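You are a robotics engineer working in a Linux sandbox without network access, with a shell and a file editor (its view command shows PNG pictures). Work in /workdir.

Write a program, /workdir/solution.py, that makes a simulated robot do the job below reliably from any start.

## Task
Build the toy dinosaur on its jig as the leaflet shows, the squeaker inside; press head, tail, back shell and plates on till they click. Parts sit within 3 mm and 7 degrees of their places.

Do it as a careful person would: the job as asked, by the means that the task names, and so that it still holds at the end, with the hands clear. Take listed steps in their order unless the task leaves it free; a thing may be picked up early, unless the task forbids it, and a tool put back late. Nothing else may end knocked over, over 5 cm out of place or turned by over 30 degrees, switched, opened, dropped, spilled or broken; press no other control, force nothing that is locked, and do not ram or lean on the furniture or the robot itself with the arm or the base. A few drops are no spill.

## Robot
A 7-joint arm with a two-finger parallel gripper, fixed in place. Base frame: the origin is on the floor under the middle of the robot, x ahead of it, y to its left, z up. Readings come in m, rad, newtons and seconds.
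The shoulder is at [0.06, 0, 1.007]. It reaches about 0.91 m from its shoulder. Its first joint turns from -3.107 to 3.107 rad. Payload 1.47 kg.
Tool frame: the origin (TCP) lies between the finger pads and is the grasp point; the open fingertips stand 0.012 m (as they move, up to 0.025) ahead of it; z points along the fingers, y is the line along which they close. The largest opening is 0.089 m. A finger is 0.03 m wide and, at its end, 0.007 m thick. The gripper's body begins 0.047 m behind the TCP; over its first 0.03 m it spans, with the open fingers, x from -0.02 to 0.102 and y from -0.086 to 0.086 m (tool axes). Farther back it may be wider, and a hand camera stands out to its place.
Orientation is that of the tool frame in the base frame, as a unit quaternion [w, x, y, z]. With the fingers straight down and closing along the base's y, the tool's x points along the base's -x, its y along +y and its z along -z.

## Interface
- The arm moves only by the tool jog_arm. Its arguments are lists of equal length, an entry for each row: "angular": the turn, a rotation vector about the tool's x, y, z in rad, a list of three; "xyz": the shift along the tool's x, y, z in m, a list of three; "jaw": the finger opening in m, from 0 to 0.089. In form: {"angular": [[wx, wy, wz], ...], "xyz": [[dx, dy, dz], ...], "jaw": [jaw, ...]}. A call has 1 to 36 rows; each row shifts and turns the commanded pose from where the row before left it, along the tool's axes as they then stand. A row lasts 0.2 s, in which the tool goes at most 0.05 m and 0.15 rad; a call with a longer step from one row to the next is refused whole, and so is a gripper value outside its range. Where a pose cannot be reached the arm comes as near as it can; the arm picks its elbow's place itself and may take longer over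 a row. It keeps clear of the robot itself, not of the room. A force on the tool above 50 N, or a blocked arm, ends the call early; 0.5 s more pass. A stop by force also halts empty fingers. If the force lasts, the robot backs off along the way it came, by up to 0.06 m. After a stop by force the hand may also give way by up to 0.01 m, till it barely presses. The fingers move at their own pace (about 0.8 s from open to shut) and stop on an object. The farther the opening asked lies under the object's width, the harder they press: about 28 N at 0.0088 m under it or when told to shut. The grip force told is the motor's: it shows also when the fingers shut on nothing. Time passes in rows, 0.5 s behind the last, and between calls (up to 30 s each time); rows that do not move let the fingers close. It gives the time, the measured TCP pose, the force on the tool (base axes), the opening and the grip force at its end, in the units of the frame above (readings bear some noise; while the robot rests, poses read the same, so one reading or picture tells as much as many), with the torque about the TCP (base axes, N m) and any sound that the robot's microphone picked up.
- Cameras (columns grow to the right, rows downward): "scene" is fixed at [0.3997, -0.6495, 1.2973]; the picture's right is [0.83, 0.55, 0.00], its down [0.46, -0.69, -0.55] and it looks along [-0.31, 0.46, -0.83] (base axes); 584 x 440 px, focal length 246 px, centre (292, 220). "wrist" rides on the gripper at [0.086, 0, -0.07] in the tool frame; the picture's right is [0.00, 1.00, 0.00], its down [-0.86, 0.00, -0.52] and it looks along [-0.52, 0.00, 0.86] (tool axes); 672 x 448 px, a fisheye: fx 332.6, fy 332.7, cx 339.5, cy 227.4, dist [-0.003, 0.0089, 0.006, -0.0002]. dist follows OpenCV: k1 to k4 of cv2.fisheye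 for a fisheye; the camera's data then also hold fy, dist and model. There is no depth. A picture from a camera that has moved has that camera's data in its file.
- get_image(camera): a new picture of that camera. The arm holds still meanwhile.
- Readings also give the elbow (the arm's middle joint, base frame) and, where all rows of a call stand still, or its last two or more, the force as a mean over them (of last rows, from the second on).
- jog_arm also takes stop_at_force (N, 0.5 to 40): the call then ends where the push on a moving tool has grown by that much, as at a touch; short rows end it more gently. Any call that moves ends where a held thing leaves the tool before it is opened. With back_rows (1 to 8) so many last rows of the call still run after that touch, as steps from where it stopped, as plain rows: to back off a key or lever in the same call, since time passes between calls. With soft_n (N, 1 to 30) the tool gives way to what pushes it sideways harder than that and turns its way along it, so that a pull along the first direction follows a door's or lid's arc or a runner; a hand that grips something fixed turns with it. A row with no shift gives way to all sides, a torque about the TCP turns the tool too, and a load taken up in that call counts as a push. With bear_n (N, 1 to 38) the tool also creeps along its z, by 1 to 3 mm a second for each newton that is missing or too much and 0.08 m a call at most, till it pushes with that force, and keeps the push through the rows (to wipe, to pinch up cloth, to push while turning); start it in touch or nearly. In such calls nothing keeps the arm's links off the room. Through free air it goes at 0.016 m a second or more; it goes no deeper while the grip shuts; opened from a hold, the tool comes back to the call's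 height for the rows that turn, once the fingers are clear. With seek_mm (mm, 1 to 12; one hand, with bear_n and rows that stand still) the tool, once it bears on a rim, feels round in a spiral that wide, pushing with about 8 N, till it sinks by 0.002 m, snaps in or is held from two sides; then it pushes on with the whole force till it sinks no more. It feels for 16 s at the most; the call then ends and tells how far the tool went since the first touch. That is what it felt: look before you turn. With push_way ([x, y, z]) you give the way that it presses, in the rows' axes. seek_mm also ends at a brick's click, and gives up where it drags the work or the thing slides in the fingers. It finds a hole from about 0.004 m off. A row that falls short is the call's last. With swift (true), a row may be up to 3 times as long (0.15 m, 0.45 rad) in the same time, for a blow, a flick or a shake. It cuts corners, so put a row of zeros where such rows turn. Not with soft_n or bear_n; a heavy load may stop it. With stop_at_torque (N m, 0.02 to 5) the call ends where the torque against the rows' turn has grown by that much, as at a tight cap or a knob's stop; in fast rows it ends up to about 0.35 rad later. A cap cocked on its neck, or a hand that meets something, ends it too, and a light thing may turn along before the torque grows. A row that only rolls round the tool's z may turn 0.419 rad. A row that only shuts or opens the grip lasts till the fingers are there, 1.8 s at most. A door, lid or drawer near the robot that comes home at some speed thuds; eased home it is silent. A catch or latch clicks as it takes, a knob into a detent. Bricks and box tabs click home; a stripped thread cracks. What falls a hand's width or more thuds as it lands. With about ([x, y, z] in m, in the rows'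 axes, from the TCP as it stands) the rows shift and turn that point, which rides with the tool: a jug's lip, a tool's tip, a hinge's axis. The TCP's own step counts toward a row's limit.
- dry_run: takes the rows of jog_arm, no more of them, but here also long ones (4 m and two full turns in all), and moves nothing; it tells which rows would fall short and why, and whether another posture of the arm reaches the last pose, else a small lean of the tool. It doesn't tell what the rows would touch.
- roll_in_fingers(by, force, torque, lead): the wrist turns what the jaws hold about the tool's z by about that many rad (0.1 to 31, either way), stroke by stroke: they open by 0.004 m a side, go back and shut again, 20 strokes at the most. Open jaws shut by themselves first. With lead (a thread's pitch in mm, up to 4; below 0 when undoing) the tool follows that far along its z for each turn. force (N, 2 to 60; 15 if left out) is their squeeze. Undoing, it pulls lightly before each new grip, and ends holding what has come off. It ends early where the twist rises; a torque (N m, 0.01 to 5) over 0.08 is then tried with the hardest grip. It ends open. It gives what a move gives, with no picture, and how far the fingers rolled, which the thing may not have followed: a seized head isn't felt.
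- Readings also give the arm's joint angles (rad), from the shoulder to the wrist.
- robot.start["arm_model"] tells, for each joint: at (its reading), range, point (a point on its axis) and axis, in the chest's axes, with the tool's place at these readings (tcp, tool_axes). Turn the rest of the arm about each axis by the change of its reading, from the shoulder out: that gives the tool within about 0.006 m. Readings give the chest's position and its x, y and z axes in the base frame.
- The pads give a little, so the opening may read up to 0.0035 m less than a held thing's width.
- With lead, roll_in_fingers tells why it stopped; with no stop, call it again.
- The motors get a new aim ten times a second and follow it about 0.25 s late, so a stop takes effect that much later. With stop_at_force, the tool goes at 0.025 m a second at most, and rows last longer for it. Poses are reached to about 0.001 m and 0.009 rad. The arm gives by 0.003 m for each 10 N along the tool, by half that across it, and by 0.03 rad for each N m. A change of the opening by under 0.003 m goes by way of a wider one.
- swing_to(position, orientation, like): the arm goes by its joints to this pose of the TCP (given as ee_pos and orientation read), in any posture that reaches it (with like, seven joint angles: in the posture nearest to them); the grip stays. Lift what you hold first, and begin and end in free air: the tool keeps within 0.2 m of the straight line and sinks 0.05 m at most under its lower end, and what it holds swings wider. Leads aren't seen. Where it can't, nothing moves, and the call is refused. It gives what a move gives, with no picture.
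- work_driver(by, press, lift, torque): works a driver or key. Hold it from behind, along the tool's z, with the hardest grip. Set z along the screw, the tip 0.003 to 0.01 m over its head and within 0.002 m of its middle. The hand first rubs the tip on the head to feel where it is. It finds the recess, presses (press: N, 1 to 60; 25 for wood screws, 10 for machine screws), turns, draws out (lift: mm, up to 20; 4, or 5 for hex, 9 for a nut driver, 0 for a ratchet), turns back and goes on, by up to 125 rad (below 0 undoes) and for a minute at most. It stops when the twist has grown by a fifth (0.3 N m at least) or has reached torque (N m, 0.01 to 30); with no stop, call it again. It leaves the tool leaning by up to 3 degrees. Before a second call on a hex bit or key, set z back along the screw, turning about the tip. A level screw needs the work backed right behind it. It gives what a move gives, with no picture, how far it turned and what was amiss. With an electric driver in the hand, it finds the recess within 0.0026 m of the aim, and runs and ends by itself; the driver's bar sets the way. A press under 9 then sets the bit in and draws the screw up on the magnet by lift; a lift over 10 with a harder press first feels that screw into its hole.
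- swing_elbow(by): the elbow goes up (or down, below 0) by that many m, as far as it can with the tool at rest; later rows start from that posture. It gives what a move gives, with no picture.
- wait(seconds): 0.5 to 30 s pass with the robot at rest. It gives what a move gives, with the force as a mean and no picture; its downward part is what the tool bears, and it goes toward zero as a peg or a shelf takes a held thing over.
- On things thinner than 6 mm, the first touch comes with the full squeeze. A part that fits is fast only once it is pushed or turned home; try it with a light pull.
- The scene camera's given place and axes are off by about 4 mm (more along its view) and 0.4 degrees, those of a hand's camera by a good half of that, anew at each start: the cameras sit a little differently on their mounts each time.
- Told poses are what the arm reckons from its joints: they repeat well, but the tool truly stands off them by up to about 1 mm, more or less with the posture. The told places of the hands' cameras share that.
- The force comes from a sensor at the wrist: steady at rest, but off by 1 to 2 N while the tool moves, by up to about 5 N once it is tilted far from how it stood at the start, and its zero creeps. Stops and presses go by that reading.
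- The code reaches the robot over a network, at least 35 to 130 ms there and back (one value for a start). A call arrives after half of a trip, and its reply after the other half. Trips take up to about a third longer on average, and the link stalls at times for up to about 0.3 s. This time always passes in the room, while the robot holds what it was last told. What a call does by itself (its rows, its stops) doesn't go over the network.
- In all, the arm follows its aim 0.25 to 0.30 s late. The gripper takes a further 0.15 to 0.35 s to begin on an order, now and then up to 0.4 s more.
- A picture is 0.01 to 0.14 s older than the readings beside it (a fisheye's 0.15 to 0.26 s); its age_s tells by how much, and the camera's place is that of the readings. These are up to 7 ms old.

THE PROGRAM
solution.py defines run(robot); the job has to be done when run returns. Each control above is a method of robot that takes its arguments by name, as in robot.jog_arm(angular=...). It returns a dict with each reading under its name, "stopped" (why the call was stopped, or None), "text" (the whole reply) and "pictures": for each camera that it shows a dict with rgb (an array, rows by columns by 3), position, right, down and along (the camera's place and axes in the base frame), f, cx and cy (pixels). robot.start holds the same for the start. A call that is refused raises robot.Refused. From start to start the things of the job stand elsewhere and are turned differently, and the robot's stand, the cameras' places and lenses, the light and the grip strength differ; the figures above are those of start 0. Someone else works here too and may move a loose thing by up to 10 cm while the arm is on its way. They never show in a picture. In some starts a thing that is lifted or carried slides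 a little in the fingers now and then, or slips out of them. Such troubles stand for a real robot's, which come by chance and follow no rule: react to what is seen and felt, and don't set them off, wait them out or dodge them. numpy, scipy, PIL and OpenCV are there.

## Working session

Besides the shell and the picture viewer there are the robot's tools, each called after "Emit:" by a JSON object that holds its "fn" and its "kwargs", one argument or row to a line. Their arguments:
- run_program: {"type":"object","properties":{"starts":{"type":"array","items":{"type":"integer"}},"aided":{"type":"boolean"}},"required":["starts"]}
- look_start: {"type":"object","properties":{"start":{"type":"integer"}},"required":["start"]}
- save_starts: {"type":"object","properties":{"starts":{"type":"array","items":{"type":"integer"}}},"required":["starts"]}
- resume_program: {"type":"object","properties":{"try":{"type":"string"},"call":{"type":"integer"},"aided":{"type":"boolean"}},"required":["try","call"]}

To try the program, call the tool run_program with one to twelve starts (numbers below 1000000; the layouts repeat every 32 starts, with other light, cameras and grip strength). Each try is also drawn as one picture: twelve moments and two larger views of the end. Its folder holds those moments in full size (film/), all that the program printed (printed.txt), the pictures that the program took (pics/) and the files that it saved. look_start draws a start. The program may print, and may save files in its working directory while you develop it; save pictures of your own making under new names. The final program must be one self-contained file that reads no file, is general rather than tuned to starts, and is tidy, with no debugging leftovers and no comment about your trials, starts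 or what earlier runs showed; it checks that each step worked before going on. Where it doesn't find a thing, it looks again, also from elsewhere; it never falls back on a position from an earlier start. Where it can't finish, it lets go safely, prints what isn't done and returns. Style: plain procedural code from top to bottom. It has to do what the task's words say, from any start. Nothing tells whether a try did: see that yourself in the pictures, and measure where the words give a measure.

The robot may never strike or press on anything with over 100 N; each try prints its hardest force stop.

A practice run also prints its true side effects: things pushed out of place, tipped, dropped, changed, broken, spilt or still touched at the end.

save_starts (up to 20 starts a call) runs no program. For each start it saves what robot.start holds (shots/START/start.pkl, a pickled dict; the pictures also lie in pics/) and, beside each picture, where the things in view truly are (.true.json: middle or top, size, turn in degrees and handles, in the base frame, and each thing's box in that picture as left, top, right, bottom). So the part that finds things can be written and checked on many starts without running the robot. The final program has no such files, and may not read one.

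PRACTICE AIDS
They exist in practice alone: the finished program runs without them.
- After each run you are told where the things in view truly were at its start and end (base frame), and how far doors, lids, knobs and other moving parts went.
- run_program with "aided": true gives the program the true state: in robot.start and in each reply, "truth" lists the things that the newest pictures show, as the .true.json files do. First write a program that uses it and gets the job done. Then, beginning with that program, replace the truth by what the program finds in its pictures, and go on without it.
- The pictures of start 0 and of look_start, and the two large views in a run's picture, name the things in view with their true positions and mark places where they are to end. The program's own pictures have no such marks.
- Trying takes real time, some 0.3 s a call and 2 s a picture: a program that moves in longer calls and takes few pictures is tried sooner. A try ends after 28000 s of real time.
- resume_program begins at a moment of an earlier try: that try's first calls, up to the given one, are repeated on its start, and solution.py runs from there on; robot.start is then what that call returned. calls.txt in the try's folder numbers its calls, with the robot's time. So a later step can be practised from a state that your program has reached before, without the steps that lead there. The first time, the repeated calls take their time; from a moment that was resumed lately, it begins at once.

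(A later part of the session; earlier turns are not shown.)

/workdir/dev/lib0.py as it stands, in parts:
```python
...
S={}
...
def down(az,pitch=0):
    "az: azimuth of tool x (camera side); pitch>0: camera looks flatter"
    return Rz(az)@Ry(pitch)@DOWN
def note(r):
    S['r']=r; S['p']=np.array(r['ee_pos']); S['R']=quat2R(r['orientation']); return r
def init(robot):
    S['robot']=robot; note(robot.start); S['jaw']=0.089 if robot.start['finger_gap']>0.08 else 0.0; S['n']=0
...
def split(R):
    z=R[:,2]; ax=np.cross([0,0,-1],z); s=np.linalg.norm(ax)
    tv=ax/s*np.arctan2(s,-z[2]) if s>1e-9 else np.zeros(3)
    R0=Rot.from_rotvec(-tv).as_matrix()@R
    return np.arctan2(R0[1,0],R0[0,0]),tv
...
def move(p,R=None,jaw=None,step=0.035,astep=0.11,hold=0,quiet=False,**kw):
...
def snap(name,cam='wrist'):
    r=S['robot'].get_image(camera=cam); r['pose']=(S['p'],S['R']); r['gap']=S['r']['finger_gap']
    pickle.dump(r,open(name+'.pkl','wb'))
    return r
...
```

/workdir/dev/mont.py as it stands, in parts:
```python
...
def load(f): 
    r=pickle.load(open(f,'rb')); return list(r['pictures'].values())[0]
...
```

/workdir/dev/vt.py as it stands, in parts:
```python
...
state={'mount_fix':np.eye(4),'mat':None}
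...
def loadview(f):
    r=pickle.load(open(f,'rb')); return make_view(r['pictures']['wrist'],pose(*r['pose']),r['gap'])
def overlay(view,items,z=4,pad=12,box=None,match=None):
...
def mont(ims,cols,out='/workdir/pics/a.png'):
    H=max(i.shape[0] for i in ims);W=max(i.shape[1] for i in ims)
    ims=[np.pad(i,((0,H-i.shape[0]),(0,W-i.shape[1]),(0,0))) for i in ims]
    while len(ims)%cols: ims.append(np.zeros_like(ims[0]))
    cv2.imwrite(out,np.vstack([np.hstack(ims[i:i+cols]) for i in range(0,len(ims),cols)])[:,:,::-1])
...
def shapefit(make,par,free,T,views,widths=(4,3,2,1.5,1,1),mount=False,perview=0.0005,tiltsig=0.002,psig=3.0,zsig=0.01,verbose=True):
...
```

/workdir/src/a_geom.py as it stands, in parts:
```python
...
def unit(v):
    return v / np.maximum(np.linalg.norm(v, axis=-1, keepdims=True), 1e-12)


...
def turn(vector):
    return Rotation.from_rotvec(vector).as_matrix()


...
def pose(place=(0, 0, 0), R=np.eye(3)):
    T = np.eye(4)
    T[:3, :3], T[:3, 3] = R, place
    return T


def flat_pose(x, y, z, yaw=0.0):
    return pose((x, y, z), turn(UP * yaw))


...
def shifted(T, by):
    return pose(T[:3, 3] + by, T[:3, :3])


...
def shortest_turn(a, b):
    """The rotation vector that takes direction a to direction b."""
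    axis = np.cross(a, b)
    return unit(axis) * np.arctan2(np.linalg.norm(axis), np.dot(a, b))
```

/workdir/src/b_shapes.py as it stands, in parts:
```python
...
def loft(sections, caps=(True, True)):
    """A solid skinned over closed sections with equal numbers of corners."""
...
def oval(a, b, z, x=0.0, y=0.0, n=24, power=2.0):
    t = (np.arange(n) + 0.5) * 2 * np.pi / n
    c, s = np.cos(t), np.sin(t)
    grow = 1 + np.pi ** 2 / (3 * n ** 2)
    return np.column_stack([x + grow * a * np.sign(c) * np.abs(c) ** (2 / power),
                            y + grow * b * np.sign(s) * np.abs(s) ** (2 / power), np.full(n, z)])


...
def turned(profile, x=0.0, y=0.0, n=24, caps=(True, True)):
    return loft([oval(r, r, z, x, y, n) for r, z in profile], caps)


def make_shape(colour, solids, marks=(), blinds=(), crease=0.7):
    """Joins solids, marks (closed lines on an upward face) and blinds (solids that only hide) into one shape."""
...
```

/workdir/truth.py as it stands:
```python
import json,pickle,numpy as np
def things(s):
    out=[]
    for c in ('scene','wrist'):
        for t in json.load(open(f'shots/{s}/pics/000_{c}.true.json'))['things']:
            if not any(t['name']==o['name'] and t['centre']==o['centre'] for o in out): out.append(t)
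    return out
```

View /workdir/pics/a.png

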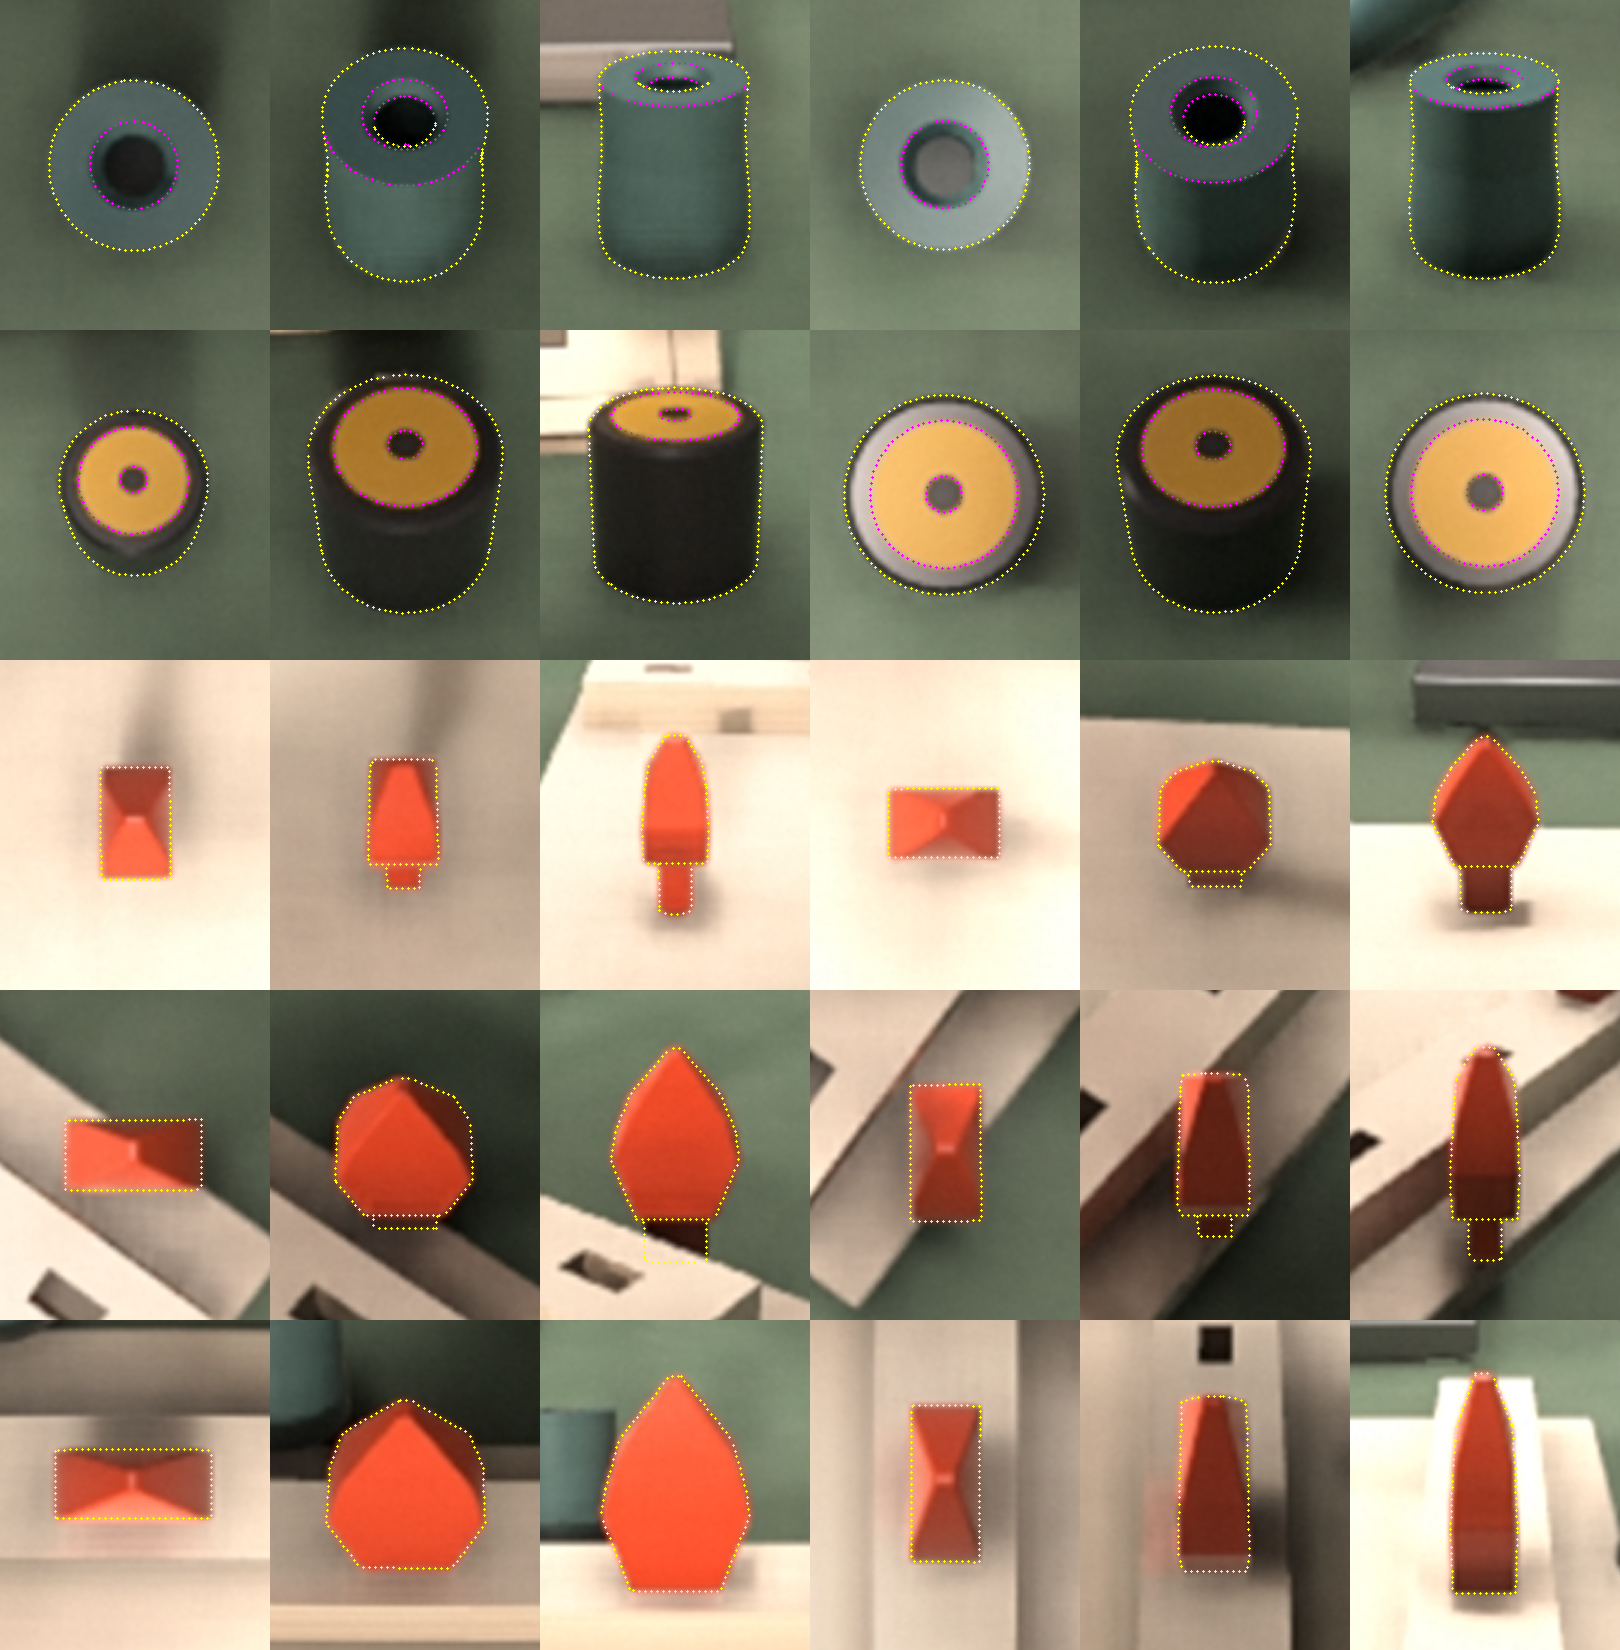

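```bash
cd /workdir; cat > dev/f_big.py <<'E'
exec(open('/workdir/dev/vt.py').read())
state['mount_fix']=pickle.load(open('/workdir/dev/mount2.pkl','rb'))
def V(n): return [loadview(f) for f in sorted(glob.glob(f'/workdir/runs/005_start2/{n}_*.pkl'))]
def tube(rows,power=2.0,n=20):
    "rows: x, half width, z low, z high"
    return loft([oval(w,(hi-lo)/2,x,0,(hi+lo)/2,n,power)[:,[2,0,1]] for x,w,lo,hi in rows])
def hub(p): return turned([(p['r'],0),(p['r'],p['h']),(p['ri'],p['h']),(p['ri'],0)],n=28,caps=(True,False))
HX=[7,12,22,32,40,48,'xp',66,74,80,'xe']
def head(p):
    rows=[(p[x] if isinstance(x,str) else x,p['w%d'%i],p['l%d'%i],p['u%d'%i]) for i,x in enumerate(HX)]
    return make_shape('teal',[hub(p),tube(rows,p['pw'])],crease=1.3)
hp=dict(r=8.5,h=15,ri=3.3,xp=57,xe=83.5,pw=2.3)
for i,(w,l,u) in enumerate(zip([7,8,8.5,9,10.5,12.5,13.5,12.5,10.5,8.5,5.5],[1,0.5,0,0,0,0,0,0,0.5,1.5,4],[13,14,14.5,15.5,20,25,30,25,21,16,12])): hp.update({'w%d'%i:w,'l%d'%i:l,'u%d'%i:u})
TX=[7,12,25,40,50,60,70,80,'xe']
def spike(a,b,r0,r1):
    a,b=np.array(a,float),np.array(b,float); R=turn(shortest_turn(UP,unit(b-a)))
    pts,f=turned([(r0,0),(r1,np.linalg.norm(b-a))],n=8); return pts@R.T+a,f
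def tail(p):
    rows=[(p[x] if isinstance(x,str) else x,p['w%d'%i],p['l%d'%i],p['u%d'%i]) for i,x in enumerate(TX)]
    sp=[spike((p[f's{k}x'],s*p[f's{k}y'],p[f's{k}z']),(p[f'e{k}x'],s*p[f'e{k}y'],p[f'e{k}z']),2.3,0.7) for k in (0,1) for s in (1,-1)]
    return make_shape('teal',[hub(p),tube(rows,p['pw'])]+sp,crease=1.7-0.4*0)
tp=dict(r=8.5,h=15,ri=4.2,xe=88.5,pw=2.2,s0x=60,s0y=2,s0z=15,e0x=63,e0y=8.5,e0z=25,s1x=72,s1y=2,s1z=18,e1x=75,e1y=8.5,e1z=29)
for i,(w,l,u) in enumerate(zip([5.5,7,7,6.8,6.2,5,4,2.6,1.2],[1,0,0,0,1.5,5,9,14,19],[13,14,14,14,14.5,16,18,20,22])): tp.update({'w%d'%i:w,'l%d'%i:l,'u%d'%i:u})
def dome_z(p,x): return p['z0']+p['H']*(1-abs(x/p['a'])**p['q'])**(1/p['q'])
BZ=[0,6,12,18,23,27,30,32.5,34]
def back(p):
    secs=[oval(p['a%d'%i],p['b%d'%i],p['z0']+z*p['H']/34.5,n=48,power=p['pw']) for i,z in enumerate(BZ)]+[oval(p['at'],3,p['z0']+p['H'],n=48,power=p['pw'])]
    marks=[]
    for k,s in ((0,1),(1,1),(1,-1),(2,1),(2,-1)):
        x=p['sx%d'%k]*s if k else 0; a=p['sa%d'%k]; zi,zo=p['zi%d'%k],p['zo%d'%k] if k else p['zi0']; b=p['sb']
        marks.append([(x-s*a,-b,zi),(x+s*a,-b,zo),(x+s*a,b,zo),(x-s*a,b,zi)])
    return make_shape('teal',[loft(secs)],marks,crease=1.3)
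bp=dict(z0=6,H=36,pw=2.7,at=15,sb=3,sx1=23,sx2=44,sa0=6.5,sa1=5.5,sa2=4.5,zi0=42.2,zi1=42,zo1=41,zi2=38,zo2=34)
for i,z in enumerate(BZ):
    f=(1-(z/34.6)**2.5)**(1/2.5); bp['a%d'%i]=64*f; bp['b%d'%i]=29.5*f
if __name__=='__main__':
  ims=[]
  for n,mk,par,T,fixed,box in [
   ('head',head,hp,flat_pose(0.3315,-0.017,0.7395,np.radians(65+180))@pose((-0.0375,0,0)),[],(230,130)),
   ('tail',tail,tp,flat_pose(0.6212,0.354,0.7395,np.radians(-37))@pose((-0.04,0,0)),[],(230,130)),
   ('back',back,bp,flat_pose(0.3087,0.127,0.7395,np.radians(-54)),[],(270,270))]:
    if n not in sys.argv: continue
    views=V(n); print(n)
    p,T,dv=shapefit(mk,par,[],T,views,widths=(6,4,3),perview=1e-5,verbose=False,zsig=1e-4)
    p,T,dv=shapefit(mk,p,[k for k in par if k not in fixed],T,views,widths=(4,3,2,2,1.5,1.5,1,1),perview=0.002,psig=2,zsig=1e-4)
    pickle.dump(p,open(f'/workdir/dev/par_{n}.pkl','wb'))
    ims+=[overlay(v,[(mk(p),shifted(T,d))],z=2,box=(270,230)) for v,d in list(zip(views,dv))[(3 if n=='head' else 0):][:3]]
  mont(ims,3)
E
time python3 dev/f_big.py head tail back
```

```text
head
pose [0.3468 0.0159 0.7396] -115.4467042507422 0.4674491650384877 med res [0.26 0.34 0.34 0.26 0.21 0.2  0.23 0.31 0.21 0.24 0.15 0.16]
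{'r': 9.61, 'h': 15.06, 'ri': 3.51, 'xp': 52.71, 'xe': 82.93, 'pw': 2.88, 'w0': 5.73, 'l0': 0.45, 'u0': 14.09, 'w1': 8.23, 'l1': -0.09, 'u1': 14.79, 'w2': 9.15, 'l2': -0.25, 'u2': 14.74, 'w3': 9.38, 'l3': 0.15, 'u3': 15.93, 'w4': 10.41, 'l4': 0.52, 'u4': 21.32, 'w5': 12.66, 'l5': -0.4, 'u5': 26.51, 'w6': 13.7, 'l6': -0.44, 'u6': 29.9, 'w7': 13.25, 'l7': -0.35, 'u7': 26.02, 'w8': 11.09, 'l8': 0.95, 'u8': 20.25, 'w9': 8.76, 'l9': 1.61, 'u9': 15.73, 'w10': 5.74, 'l10': 2.92, 'u10': 12.71}
dv rms mm [0.23 0.16 0.28]
tail
pose [0.5893 0.3775 0.74  ] -37.18288901335886 0.7562392384610045 med res [0.48 0.25 0.24 0.2  0.3  0.46 0.3  0.31 0.17 0.25]
{'r': 9.55, 'h': 14.95, 'ri': 4.51, 'xe': 87.83, 'pw': 2.9, 's0x': 58.08, 's0y': 3.46, 's0z': 16.47, 'e0x': 63.0, 'e0y': 6.42, 'e0z': 23.03, 's1x': 64.52, 's1y': -0.6, 's1z': 16.76, 'e1x': 77.59, 'e1y': 8.19, 'e1z': 27.8, 'w0': 5.6, 'l0': -0.03, 'u0': 13.37, 'w1': 7.4, 'l1': -0.05, 'u1': 14.35, 'w2': 7.67, 'l2': 0.68, 'u2': 14.29, 'w3': 7.44, 'l3': 0.21, 'u3': 14.41, 'w4': 7.14, 'l4': 1.21, 'u4': 15.19, 'w5': 6.1, 'l5': 3.82, 'u5': 16.21, 'w6': 4.7, 'l6': 8.82, 'u6': 16.54, 'w7': 2.07, 'l7': 14.62, 'u7': 23.49, 'w8': 1.08, 'l8': 19.13, 'u8': 24.99}
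dv rms mm [0.64 0.52 1.01]
back
pose [0.3084 0.1265 0.7401] -54.32662866288517 0.3842336325842274 med res [0.16 0.2  0.18 0.14 0.22 0.22 0.17 0.24 0.27 0.17 0.16 0.15]
{'z0': 6.04, 'H': 36.64, 'pw': 2.76, 'at': 15.0, 'sb': 2.63, 'sx1': 23.09, 'sx2': 44.28, 'sa0': 6.5, 'sa1': 5.13, 'sa2': 4.15, 'zi0': 42.2, 'zi1': 41.48, 'zo1': 41.57, 'zi2': 38.95, 'zo2': 34.83, 'a0': 64.43, 'b0': 29.74, 'a1': 64.07, 'b1': 29.83, 'a2': 62.39, 'b2': 28.78, 'a3': 59.21, 'b3': 27.05, 'a4': 54.17, 'b4': 24.04, 'a5': 48.03, 'b5': 20.26, 'a6': 43.3, 'b6': 16.02, 'a7': 30.21, 'b7': 12.75, 'a8': 18.29, 'b8': 7.5}
dv rms mm [0.31 0.24 0.23]
real	0m30.190s
user	0m52.002s
sys	0m0.291s
```

View /workdir/pics/a.png

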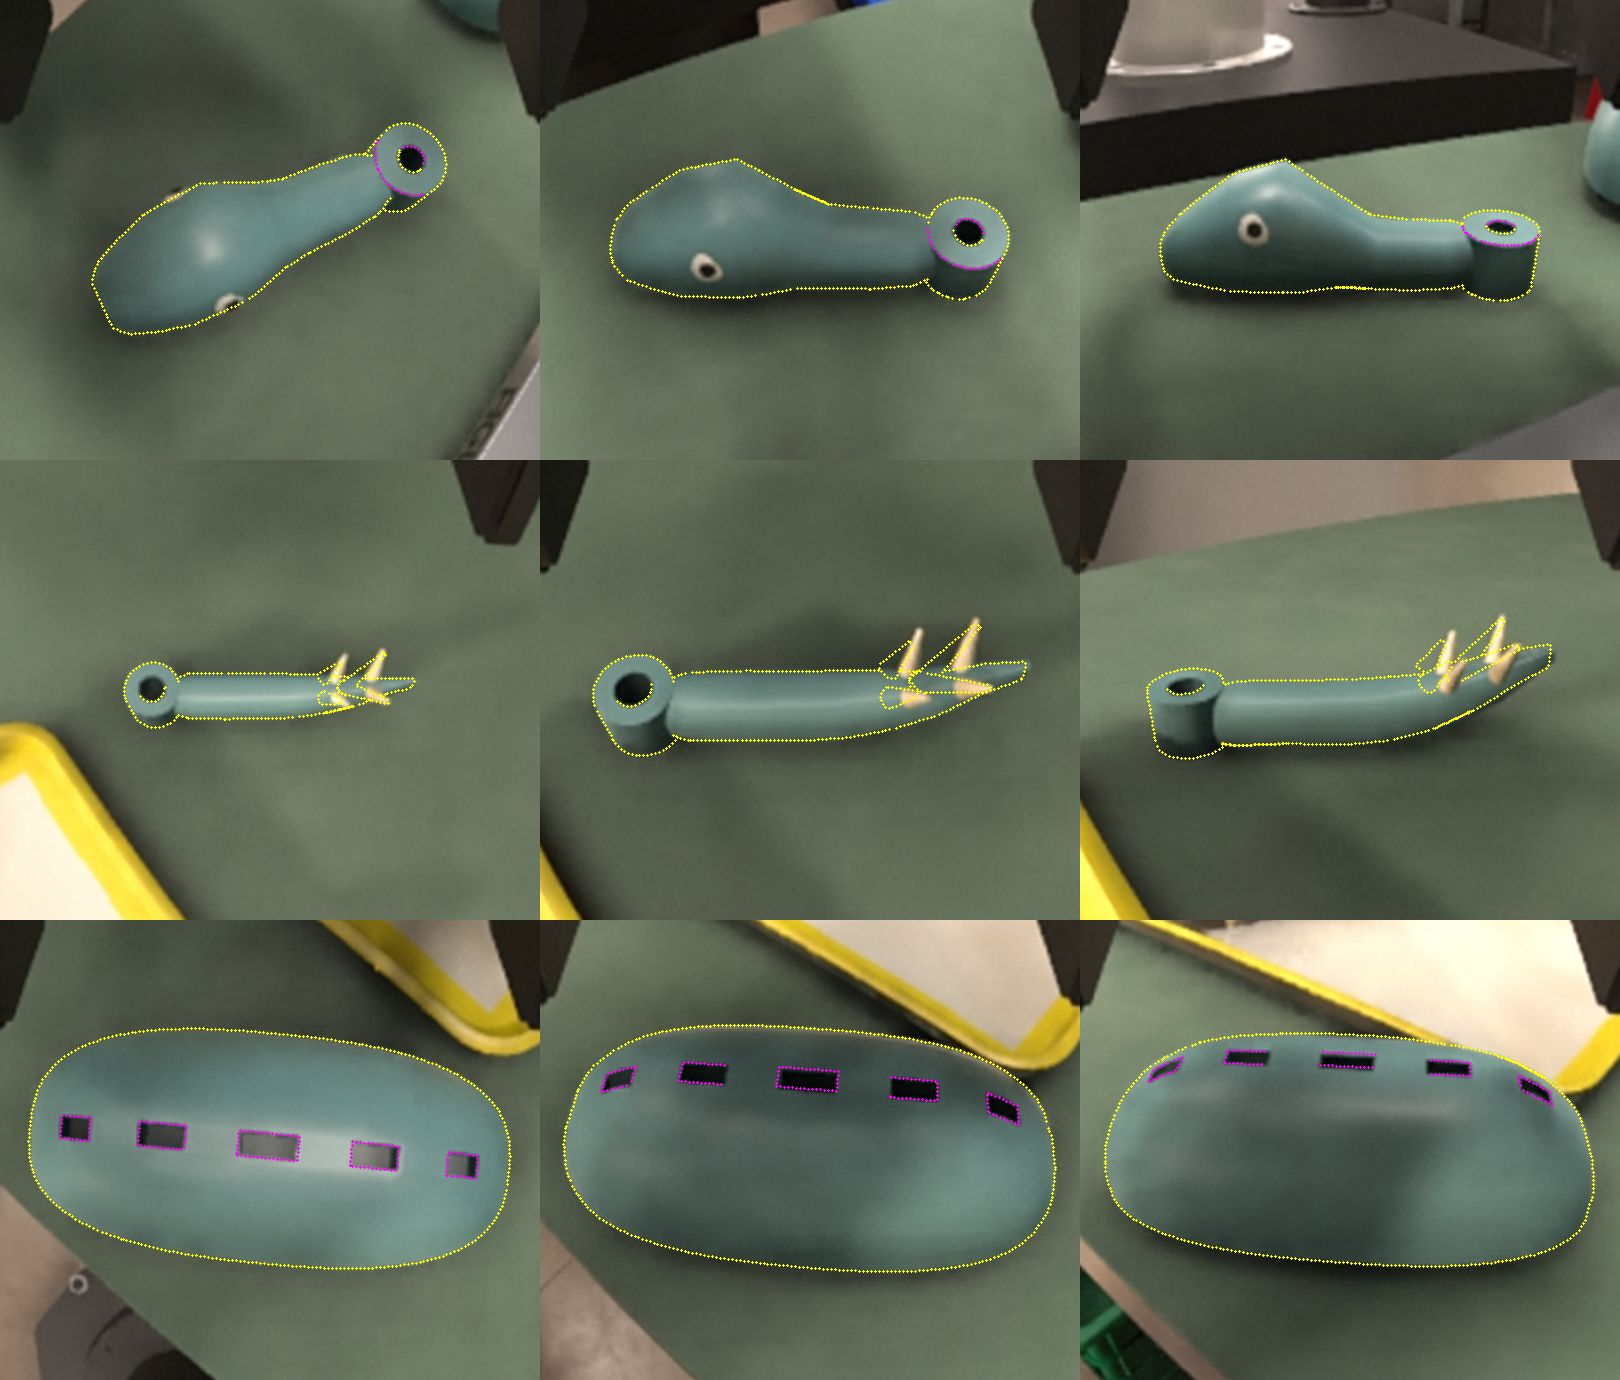

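```bash
cd /workdir; cat > dev/f_belly.py <<'E'
sys_argv=None
src=open('/workdir/dev/f_big.py').read().split("if __name__")[0]; exec(src)
BZ2=[0,1.5,4,8,13,19,26]
def belly(p):
    H=38; zf=p['zf']; zb=p['zb']
    def ab(z):
        f=(1-((H-z)/(H-zb))**p['q'])**(1/p['q']) if z>zb else 0.0
        return p['a']*f,p['b']*f
    zs=[zb+(zf-zb)*u for u in (0.01,0.1,0.25,0.45,0.7,1.0)]
    solids=[loft([oval(*ab(z),z,n=48,power=p['pw']) for z in zs],(True,False))]
    for side in (1,-1):
        secs=[]
        for z in (zf,(2*zf+H)/3,(zf+2*H)/3,H):
            a,b=ab(z); e=2/p['pw']
            t=np.linspace(np.arcsin((p['nh']/b)**(1/e)),np.pi-np.arcsin((p['nt']/b)**(1/e)),21)
            o=np.column_stack([a*np.sign(np.cos(t))*np.abs(np.cos(t))**e,b*np.sin(t)**e])
            o=np.vstack([o,[(-p['ca'],p['nt']),(-p['ca'],p['cb']),(p['ca'],p['cb']),(p['ca'],p['nh'])]])
            o=np.column_stack([o*[1,side],np.full(len(o),z)])[::side]; secs.append(o)
        pts,faces=loft(secs,(False,False)); n=25; base=3*n
        tri=[(24,0,23)]+[(23,i,i+1) for i in range(10)]+[(23,10,22)]+[(22,i,i+1) for i in range(10,20)]+[(22,20,21)]
        tri=np.array(tri)
        if side<0: tri=(n-1-tri)[:,::-1]
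        solids.append((pts,np.vstack([faces,tri+base])))
    solids.append(turned([(p['ro'],zf),(p['ro'],p['zr']),(p['ri'],p['zr']-p['rch']),(p['ri'],zf)],n=28,caps=(False,False)))
    for x,r,rt,h in ((p['xh'],p['rh'],p['rht'],p['hh']),(p['xt'],p['rt'],p['rtt'],p['ht'])):
        solids.append(turned([(r,zf),(r,h-p['pc']),(rt,h)],x=x,n=12,caps=(False,True)))
    for x,y in ((34.4,15.7),(34.4,-15.7),(-34.4,19.2),(-34.4,-19.2)):
        solids.append(turned([(p['g0'],0),(p['g'],p['gz']),(p['g'],20)],x,y,12,(True,False)))
    marks=[[(p['t0'],p['tw'],zf+.2),(p['t1'],0,zf+.2),(p['t0'],-p['tw'],zf+.2)]]
    floor=loft([oval(*ab(zf),zf-0.2,n=24,power=p['pw']),oval(*ab(zf),zf-0.1,n=24,power=p['pw'])],(False,True))
    return make_shape(None,solids,marks,[floor],crease=1.2)
par=dict(a=64,b=29.6,pw=2.76,q=2.5,zb=10,zf=23,nh=10,nt=8.3,ca=48,cb=20,ro=16,ri=13.5,zr=28,rch=1,xh=38,xt=-38,rh=3.3,rt=4.3,rht=2.5,rtt=3.3,hh=36,ht=36,pc=1.5,g0=2.5,g=3.7,gz=1.5,t0=19,t1=27,tw=5)
if __name__=='__main__':
    views=V('belly')
    T=flat_pose(0.4353,0.279,0.7437,np.radians(161+180))
    p,T,dv=shapefit(belly,par,[],T,views,widths=(6,4,3),perview=1e-5,verbose=False,zsig=1e-3)
    p,T,dv=shapefit(belly,p,list(par),T,views,widths=(4,3,2,2,1.5,1.5,1,1),perview=0.002,psig=2,zsig=1e-3)
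    pickle.dump(p,open(f'/workdir/dev/par_belly.pkl','wb'))
    ims=[overlay(v,[(belly(p),shifted(T,d))],z=2,box=(310,280)) for v,d in list(zip(views,dv))[:6]]
    views=V('tail'); tp=pickle.load(open('/workdir/dev/par_tail.pkl','rb')); tp.update(s0x=63,s0y=2,s0z=17,e0x=67,e0y=9,e0z=26,s1x=74,s1y=2,s1z=21,e1x=78,e1y=9,e1z=30,u6=19.5,u5=16.5)
    def tl(p): s=tail(p); s['colour']=None; return s
    p,T,dv=shapefit(tl,tp,list(tp),flat_pose(0.5893,0.3775,0.74,np.radians(-37.18)),views,widths=(2,2,1.5,1.5,1,1),perview=0.002,psig=2,zsig=1e-4)
    pickle.dump(p,open(f'/workdir/dev/par_tail2.pkl','wb'))
    ims+=[overlay(v,[(tail(p),shifted(T,d))],z=2.5,box=(240,120)) for v,d in [(views[i],dv[i]) for i in (1,2,5)]]
    mont(ims,3)
E
time python3 dev/f_belly.py
```

```text
pose [0.4353 0.2786 0.7433] -19.41851714787485 0.15332754983503477 med res [0.19 0.27 0.26 0.18 0.18 0.26 0.17 0.24 0.24 0.2  0.21 0.24]
{'a': 64.53, 'b': 29.87, 'pw': 2.8, 'q': 3.13, 'zb': 9.38, 'zf': 21.56, 'nh': 10.16, 'nt': 8.67, 'ca': 48.35, 'cb': 20.1, 'ro': 15.61, 'ri': 13.3, 'zr': 26.78, 'rch': 1.82, 'xh': 36.2, 'xt': -36.5, 'rh': 3.48, 'rt': 4.49, 'rht': 2.54, 'rtt': 3.63, 'hh': 35.81, 'ht': 35.81, 'pc': 1.91, 'g0': 3.3, 'g': 4.22, 'gz': 1.36, 't0': 19.27, 't1': 27.18, 'tw': 5.0}
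dv rms mm [0.23 0.2  0.26]
pose [0.5892 0.3775 0.74  ] -37.14243585657766 0.019541257944375653 med res [0.29 0.17 0.28 0.19 0.27 0.28 0.31 0.22 0.2  0.21]
{'r': 9.59, 'h': 15.01, 'ri': 4.51, 'xe': 88.56, 'pw': 3.01, 's0x': 62.83, 's0y': 3.22, 's0z': 16.6, 'e0x': 64.83, 'e0y': 8.7, 'e0z': 25.51, 's1x': 74.53, 's1y': 2.56, 's1z': 19.8, 'e1x': 76.96, 'e1y': 8.72, 'e1z': 29.49, 'w0': 5.51, 'l0': 0.04, 'u0': 13.7, 'w1': 7.42, 'l1': 0.27, 'u1': 14.45, 'w2': 7.7, 'l2': 1.18, 'u2': 14.52, 'w3': 7.48, 'l3': 0.93, 'u3': 14.84, 'w4': 7.17, 'l4': 1.99, 'u4': 15.77, 'w5': 6.08, 'l5': 4.61, 'u5': 17.12, 'w6': 4.81, 'l6': 9.68, 'u6': 19.45, 'w7': 2.04, 'l7': 15.58, 'u7': 24.57, 'w8': 0.98, 'l8': 19.99, 'u8': 26.44}
dv rms mm [0.45 0.42 0.62]
real	0m26.056s
user	0m44.632s
sys	0m0.267s
```

View /workdir/pics/a.png

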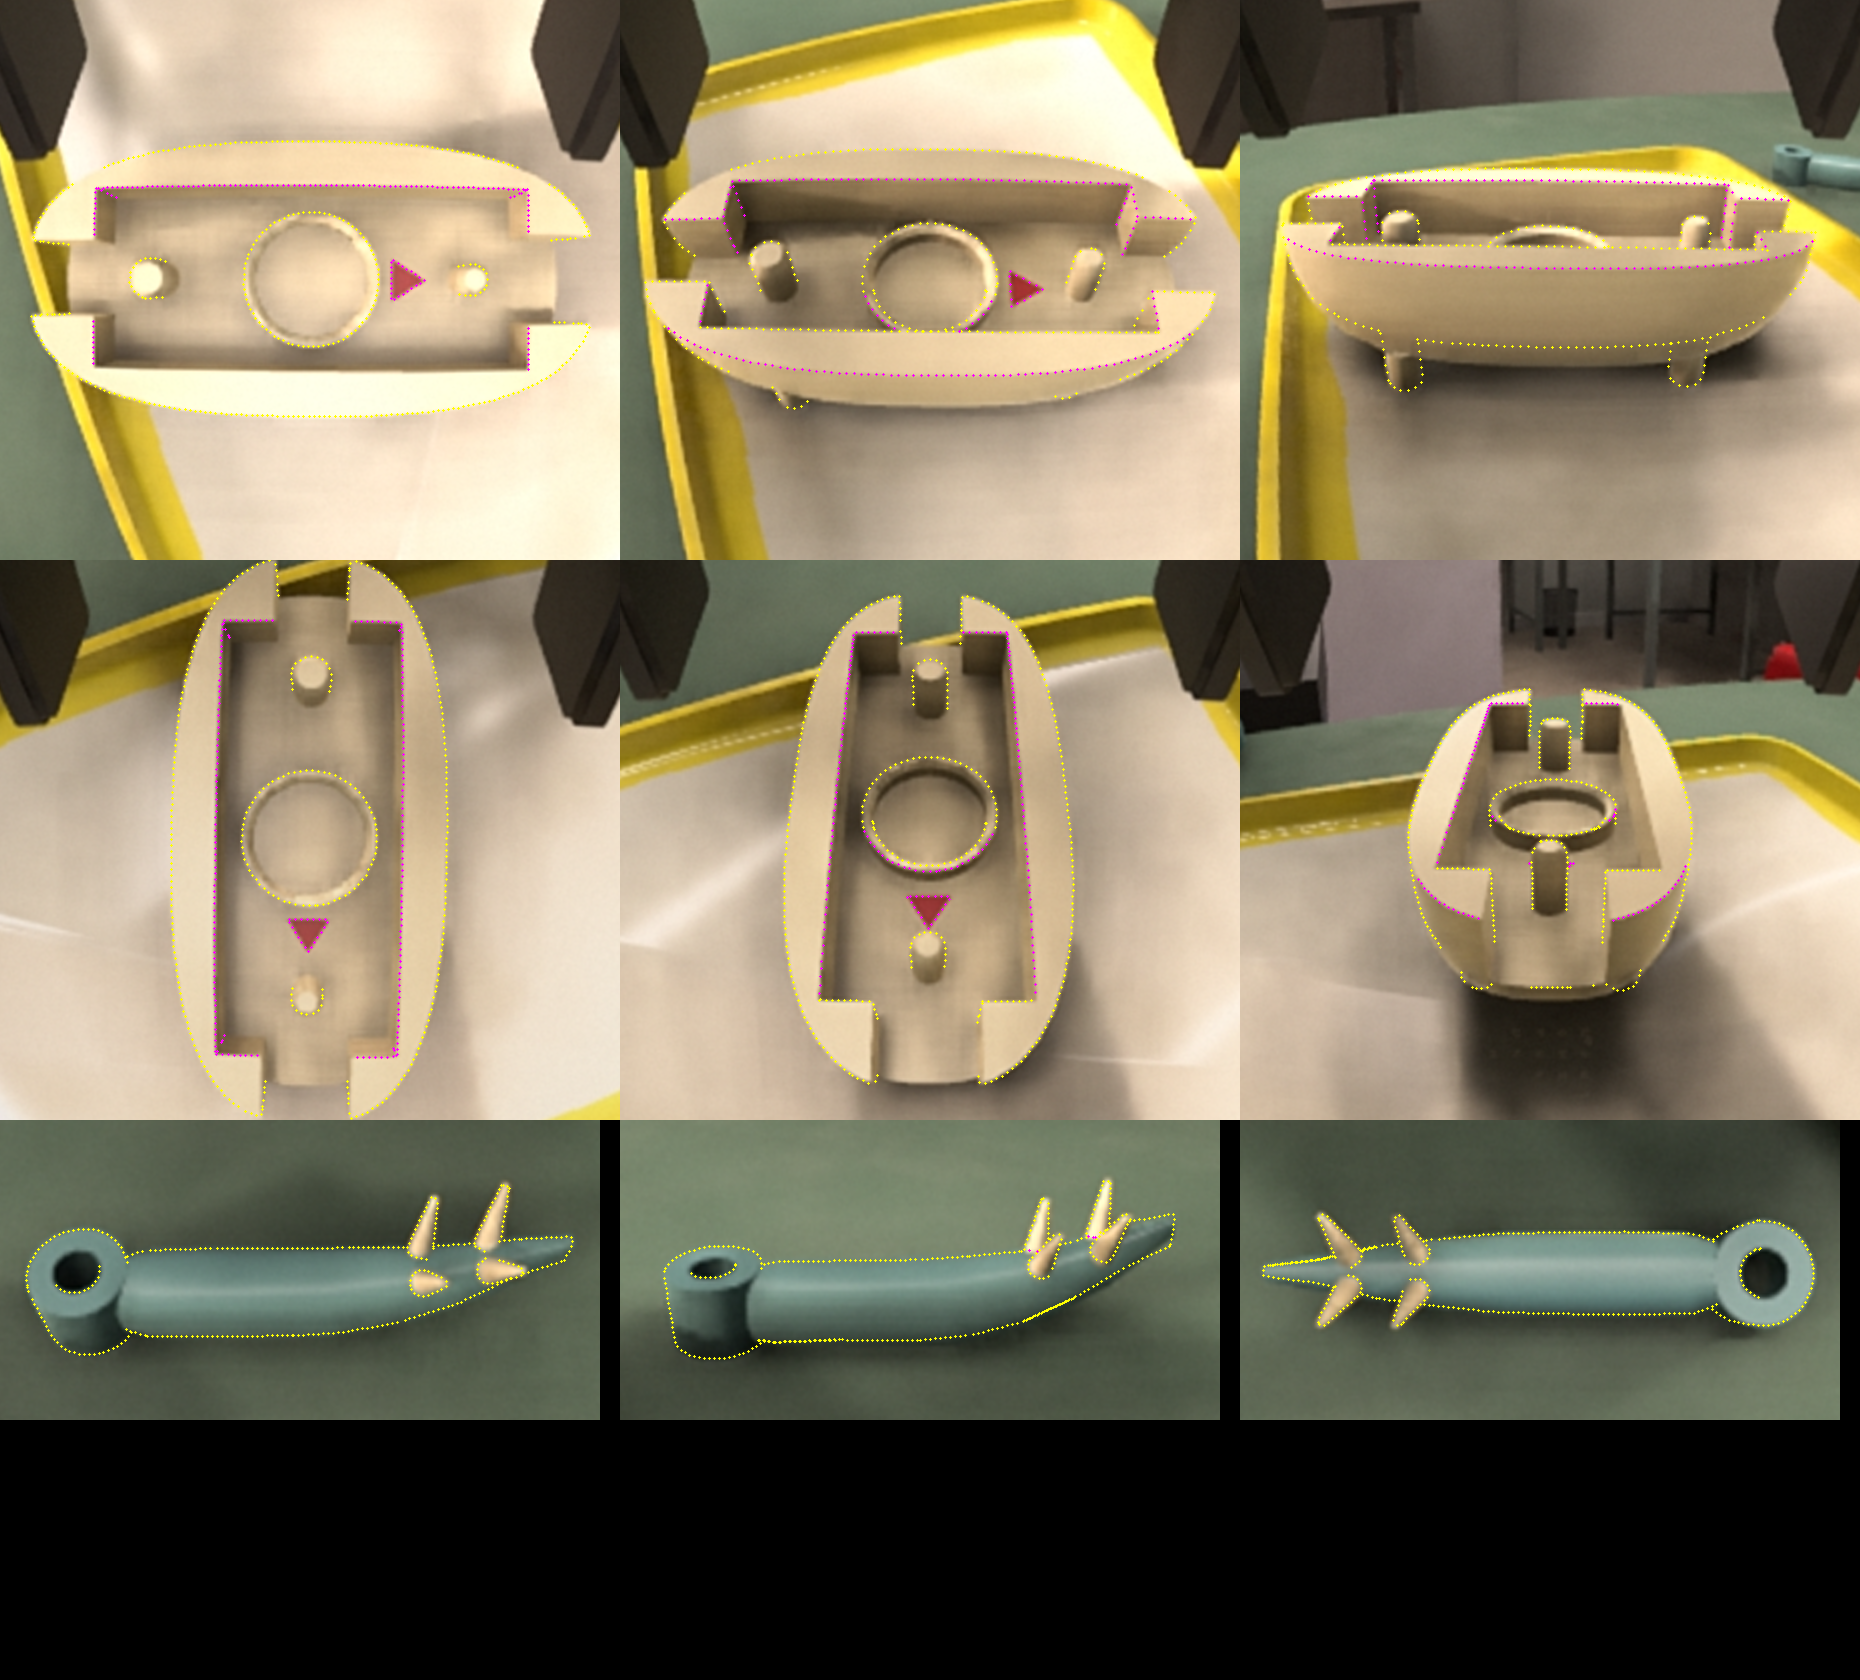

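```bash
cd /workdir; sed -i 's/(shape\["sharp"\] \& (facing.min(1) > 0.12))/(shape["sharp"] \& (facing.max(1) > 0.15))/' src/c_vision.py
python3 - <<'E'
s=open('/workdir/dev/f_belly.py').read()
s=s.replace("""        f=(1-((H-z)/(H-zb))**p['q'])**(1/p['q']) if z>zb else 0.0
        return p['a']*f,p['b']*f
    zs=[zb+(zf-zb)*u for u in (0.01,0.1,0.25,0.45,0.7,1.0)]""","""        Z=[zb,13,17,22,27.33,32.67,38]
        return np.interp(z,Z,[p['A%d'%i] for i in range(7)]),np.interp(z,Z,[p['B%d'%i] for i in range(7)])
    zs=[zb,13,17,zf]""")
s=s.replace("if __name__=='__main__':","""par=pickle.load(open('/workdir/dev/par_belly.pkl','rb'))
for i,f in enumerate([0.72,0.8,0.87,0.93,0.97,0.99,1]): par['A%d'%i]=64.5*f; par['B%d'%i]=29.8*f
par.update(zb=10,zf=22)
if __name__=='__main__':""")
s=s.replace("par_belly.pkl','wb'","par_belly2.pkl','wb'").replace("shapefit(belly,p,list(par)","shapefit(belly,p,[k for k in par if k not in ('a','b','q','zf')]")
s=s.split("    views=V('tail')")[0]+"    mont([ims[i] for i in (1,2,5)],3)\n"
open('/workdir/dev/f_belly2.py','w').write(s)
E
python3 dev/f_belly2.py
cat > dev/e3.py <<'E'
def run(robot):
    init(robot)
    # free table spot in start 12 is read from the truth by eye
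    x,y=0.33,-0.33
    move([x,y,0.9],down(0.0),hold=2)
    for g in (0.089,0.07,0.058,0.04,0.03,0.02,0.01,0.0):
        move([x,y,0.785],down(0),jaw=g,hold=5,quiet=True)
        snap('gap_%03d'%(g*1000))
        r=move([x,y,0.745],down(0),stop_at_force=2,step=0.002,quiet=True)
        print('gap',g,r['finger_gap'],'z',r['ee_pos'],r['force'],r['stopped'])
        r=note(robot.wait(seconds=0.5)); print('   ',r['ee_pos'],r['force'],r.get('mean force'))
    print(r['text'])
    move([x,y,0.85],down(0),hold=2)
    for d in ([0,0,0],[0,0,0],[0.0005,0,0],[0.0005,0,0],[-0.0005,0,0],[0,0.0003,0],[0,0.0003,0],[0,-0.001,0],[0,0,0.0005],[0,0,-0.001],[0.002,0.002,0],[0,0,0]):
        p0=S['p']; r=note(robot.jog_arm(angular=[[0,0,0]]*2,xyz=[(S['R'].T@np.array(d)).tolist(),[0,0,0]],jaw=[0,0]))
        print(d,np.round((S['p']-p0)*1e3,2),r['time_s'])
    sc=robot.start['pictures']['scene']; c=np.array(sc['position'])
    print(c)
    tgt=c+0.27*np.array(sc['along']); tgt[2]=1.2
    az0=np.arctan2(sc['along'][1],sc['along'][0])
    move([0.35,0,1.1],down(0))
    for k,(a,g) in enumerate(((0,0.089),(0,0.03),(90,0.03),(180,0.03),(180,0.089),(180,0.0))):
        move(tgt,down(az0+np.radians(a)),jaw=g,hold=5)
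        snap('side_%d'%k,'scene')
E
cat dev/lib0.py dev/e3.py > solution.py; python3 -c "
from truth import *
for t in things(12): print(t['name'],t['centre'])
print(pickle.load(open('shots/12/start.pkl','rb'))['pictures']['scene'].items().__iter__().__next__())"
```

```text
pose [0.4354 0.2786 0.7435] -19.42443322731626 0.12671355298673403 med res [0.22 0.24 0.24 0.2  0.17 0.23 0.18 0.23 0.22 0.21 0.22 0.27]
{'a': 64.53, 'b': 29.87, 'pw': 2.79, 'q': 3.13, 'zb': 8.3, 'zf': 22.0, 'nh': 10.02, 'nt': 8.5, 'ca': 48.2, 'cb': 20.03, 'ro': 15.57, 'ri': 13.23, 'zr': 26.83, 'rch': 1.81, 'xh': 36.11, 'xt': -36.54, 'rh': 3.44, 'rt': 4.58, 'rht': 2.4, 'rtt': 3.68, 'hh': 35.93, 'ht': 35.88, 'pc': 3.28, 'g0': 2.99, 'g': 4.1, 'gz': 1.37, 't0': 19.2, 't1': 27.07, 'tw': 4.95, 'A0': 49.1, 'B0': 21.96, 'A1': 54.67, 'B1': 26.6, 'A2': 58.17, 'B2': 27.84, 'A3': 60.65, 'B3': 29.19, 'A4': 63.0, 'B4': 29.74, 'A5': 63.93, 'B5': 29.73, 'A6': 64.51, 'B6': 29.79}
dv rms mm [0.21 0.22 0.31]
figure jig [0.46, -0.145, 0.75]
cream belly shell [0.313, 0.175, 0.759]
dinosaur leg [0.544, -0.316, 0.76]
dinosaur leg [0.337, -0.137, 0.754]
dinosaur leg [0.603, -0.276, 0.754]
dinosaur leg [0.416, -0.412, 0.76]
black squeaker [0.636, -0.399, 0.752]
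dinosaur head [0.321, -0.078, 0.755]
dinosaur tail [0.636, 0.15, 0.755]
teal back shell [0.486, 0.256, 0.765]
small red back plate [0.621, -0.211, 0.754]
medium red back plate [0.554, -0.259, 0.758]
large red back plate [0.518, -0.405, 0.769]
medium red back plate [0.474, -0.46, 0.764]
small red back plate [0.501, -0.588, 0.754]
white parts board [0.46, -0.405, 0.749]
('position', array([0.0517, 0.6489, 1.4567]))
```

View /workdir/pics/a.png

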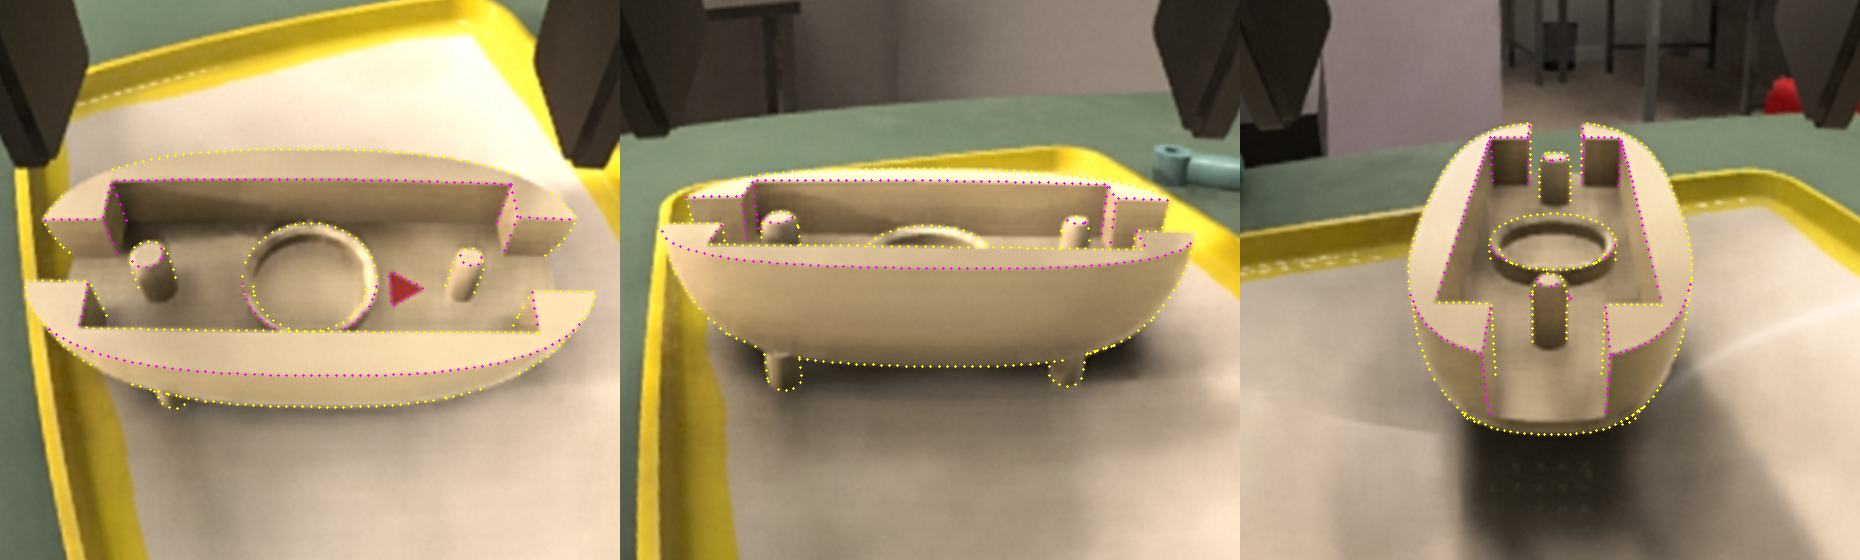

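```bash
cd /workdir; sed -i 's/x,y=0.33,-0.33/x,y=0.33,-0.25/' dev/e3.py; cat dev/lib0.py dev/e3.py > solution.py
```

```text
(no output)
```

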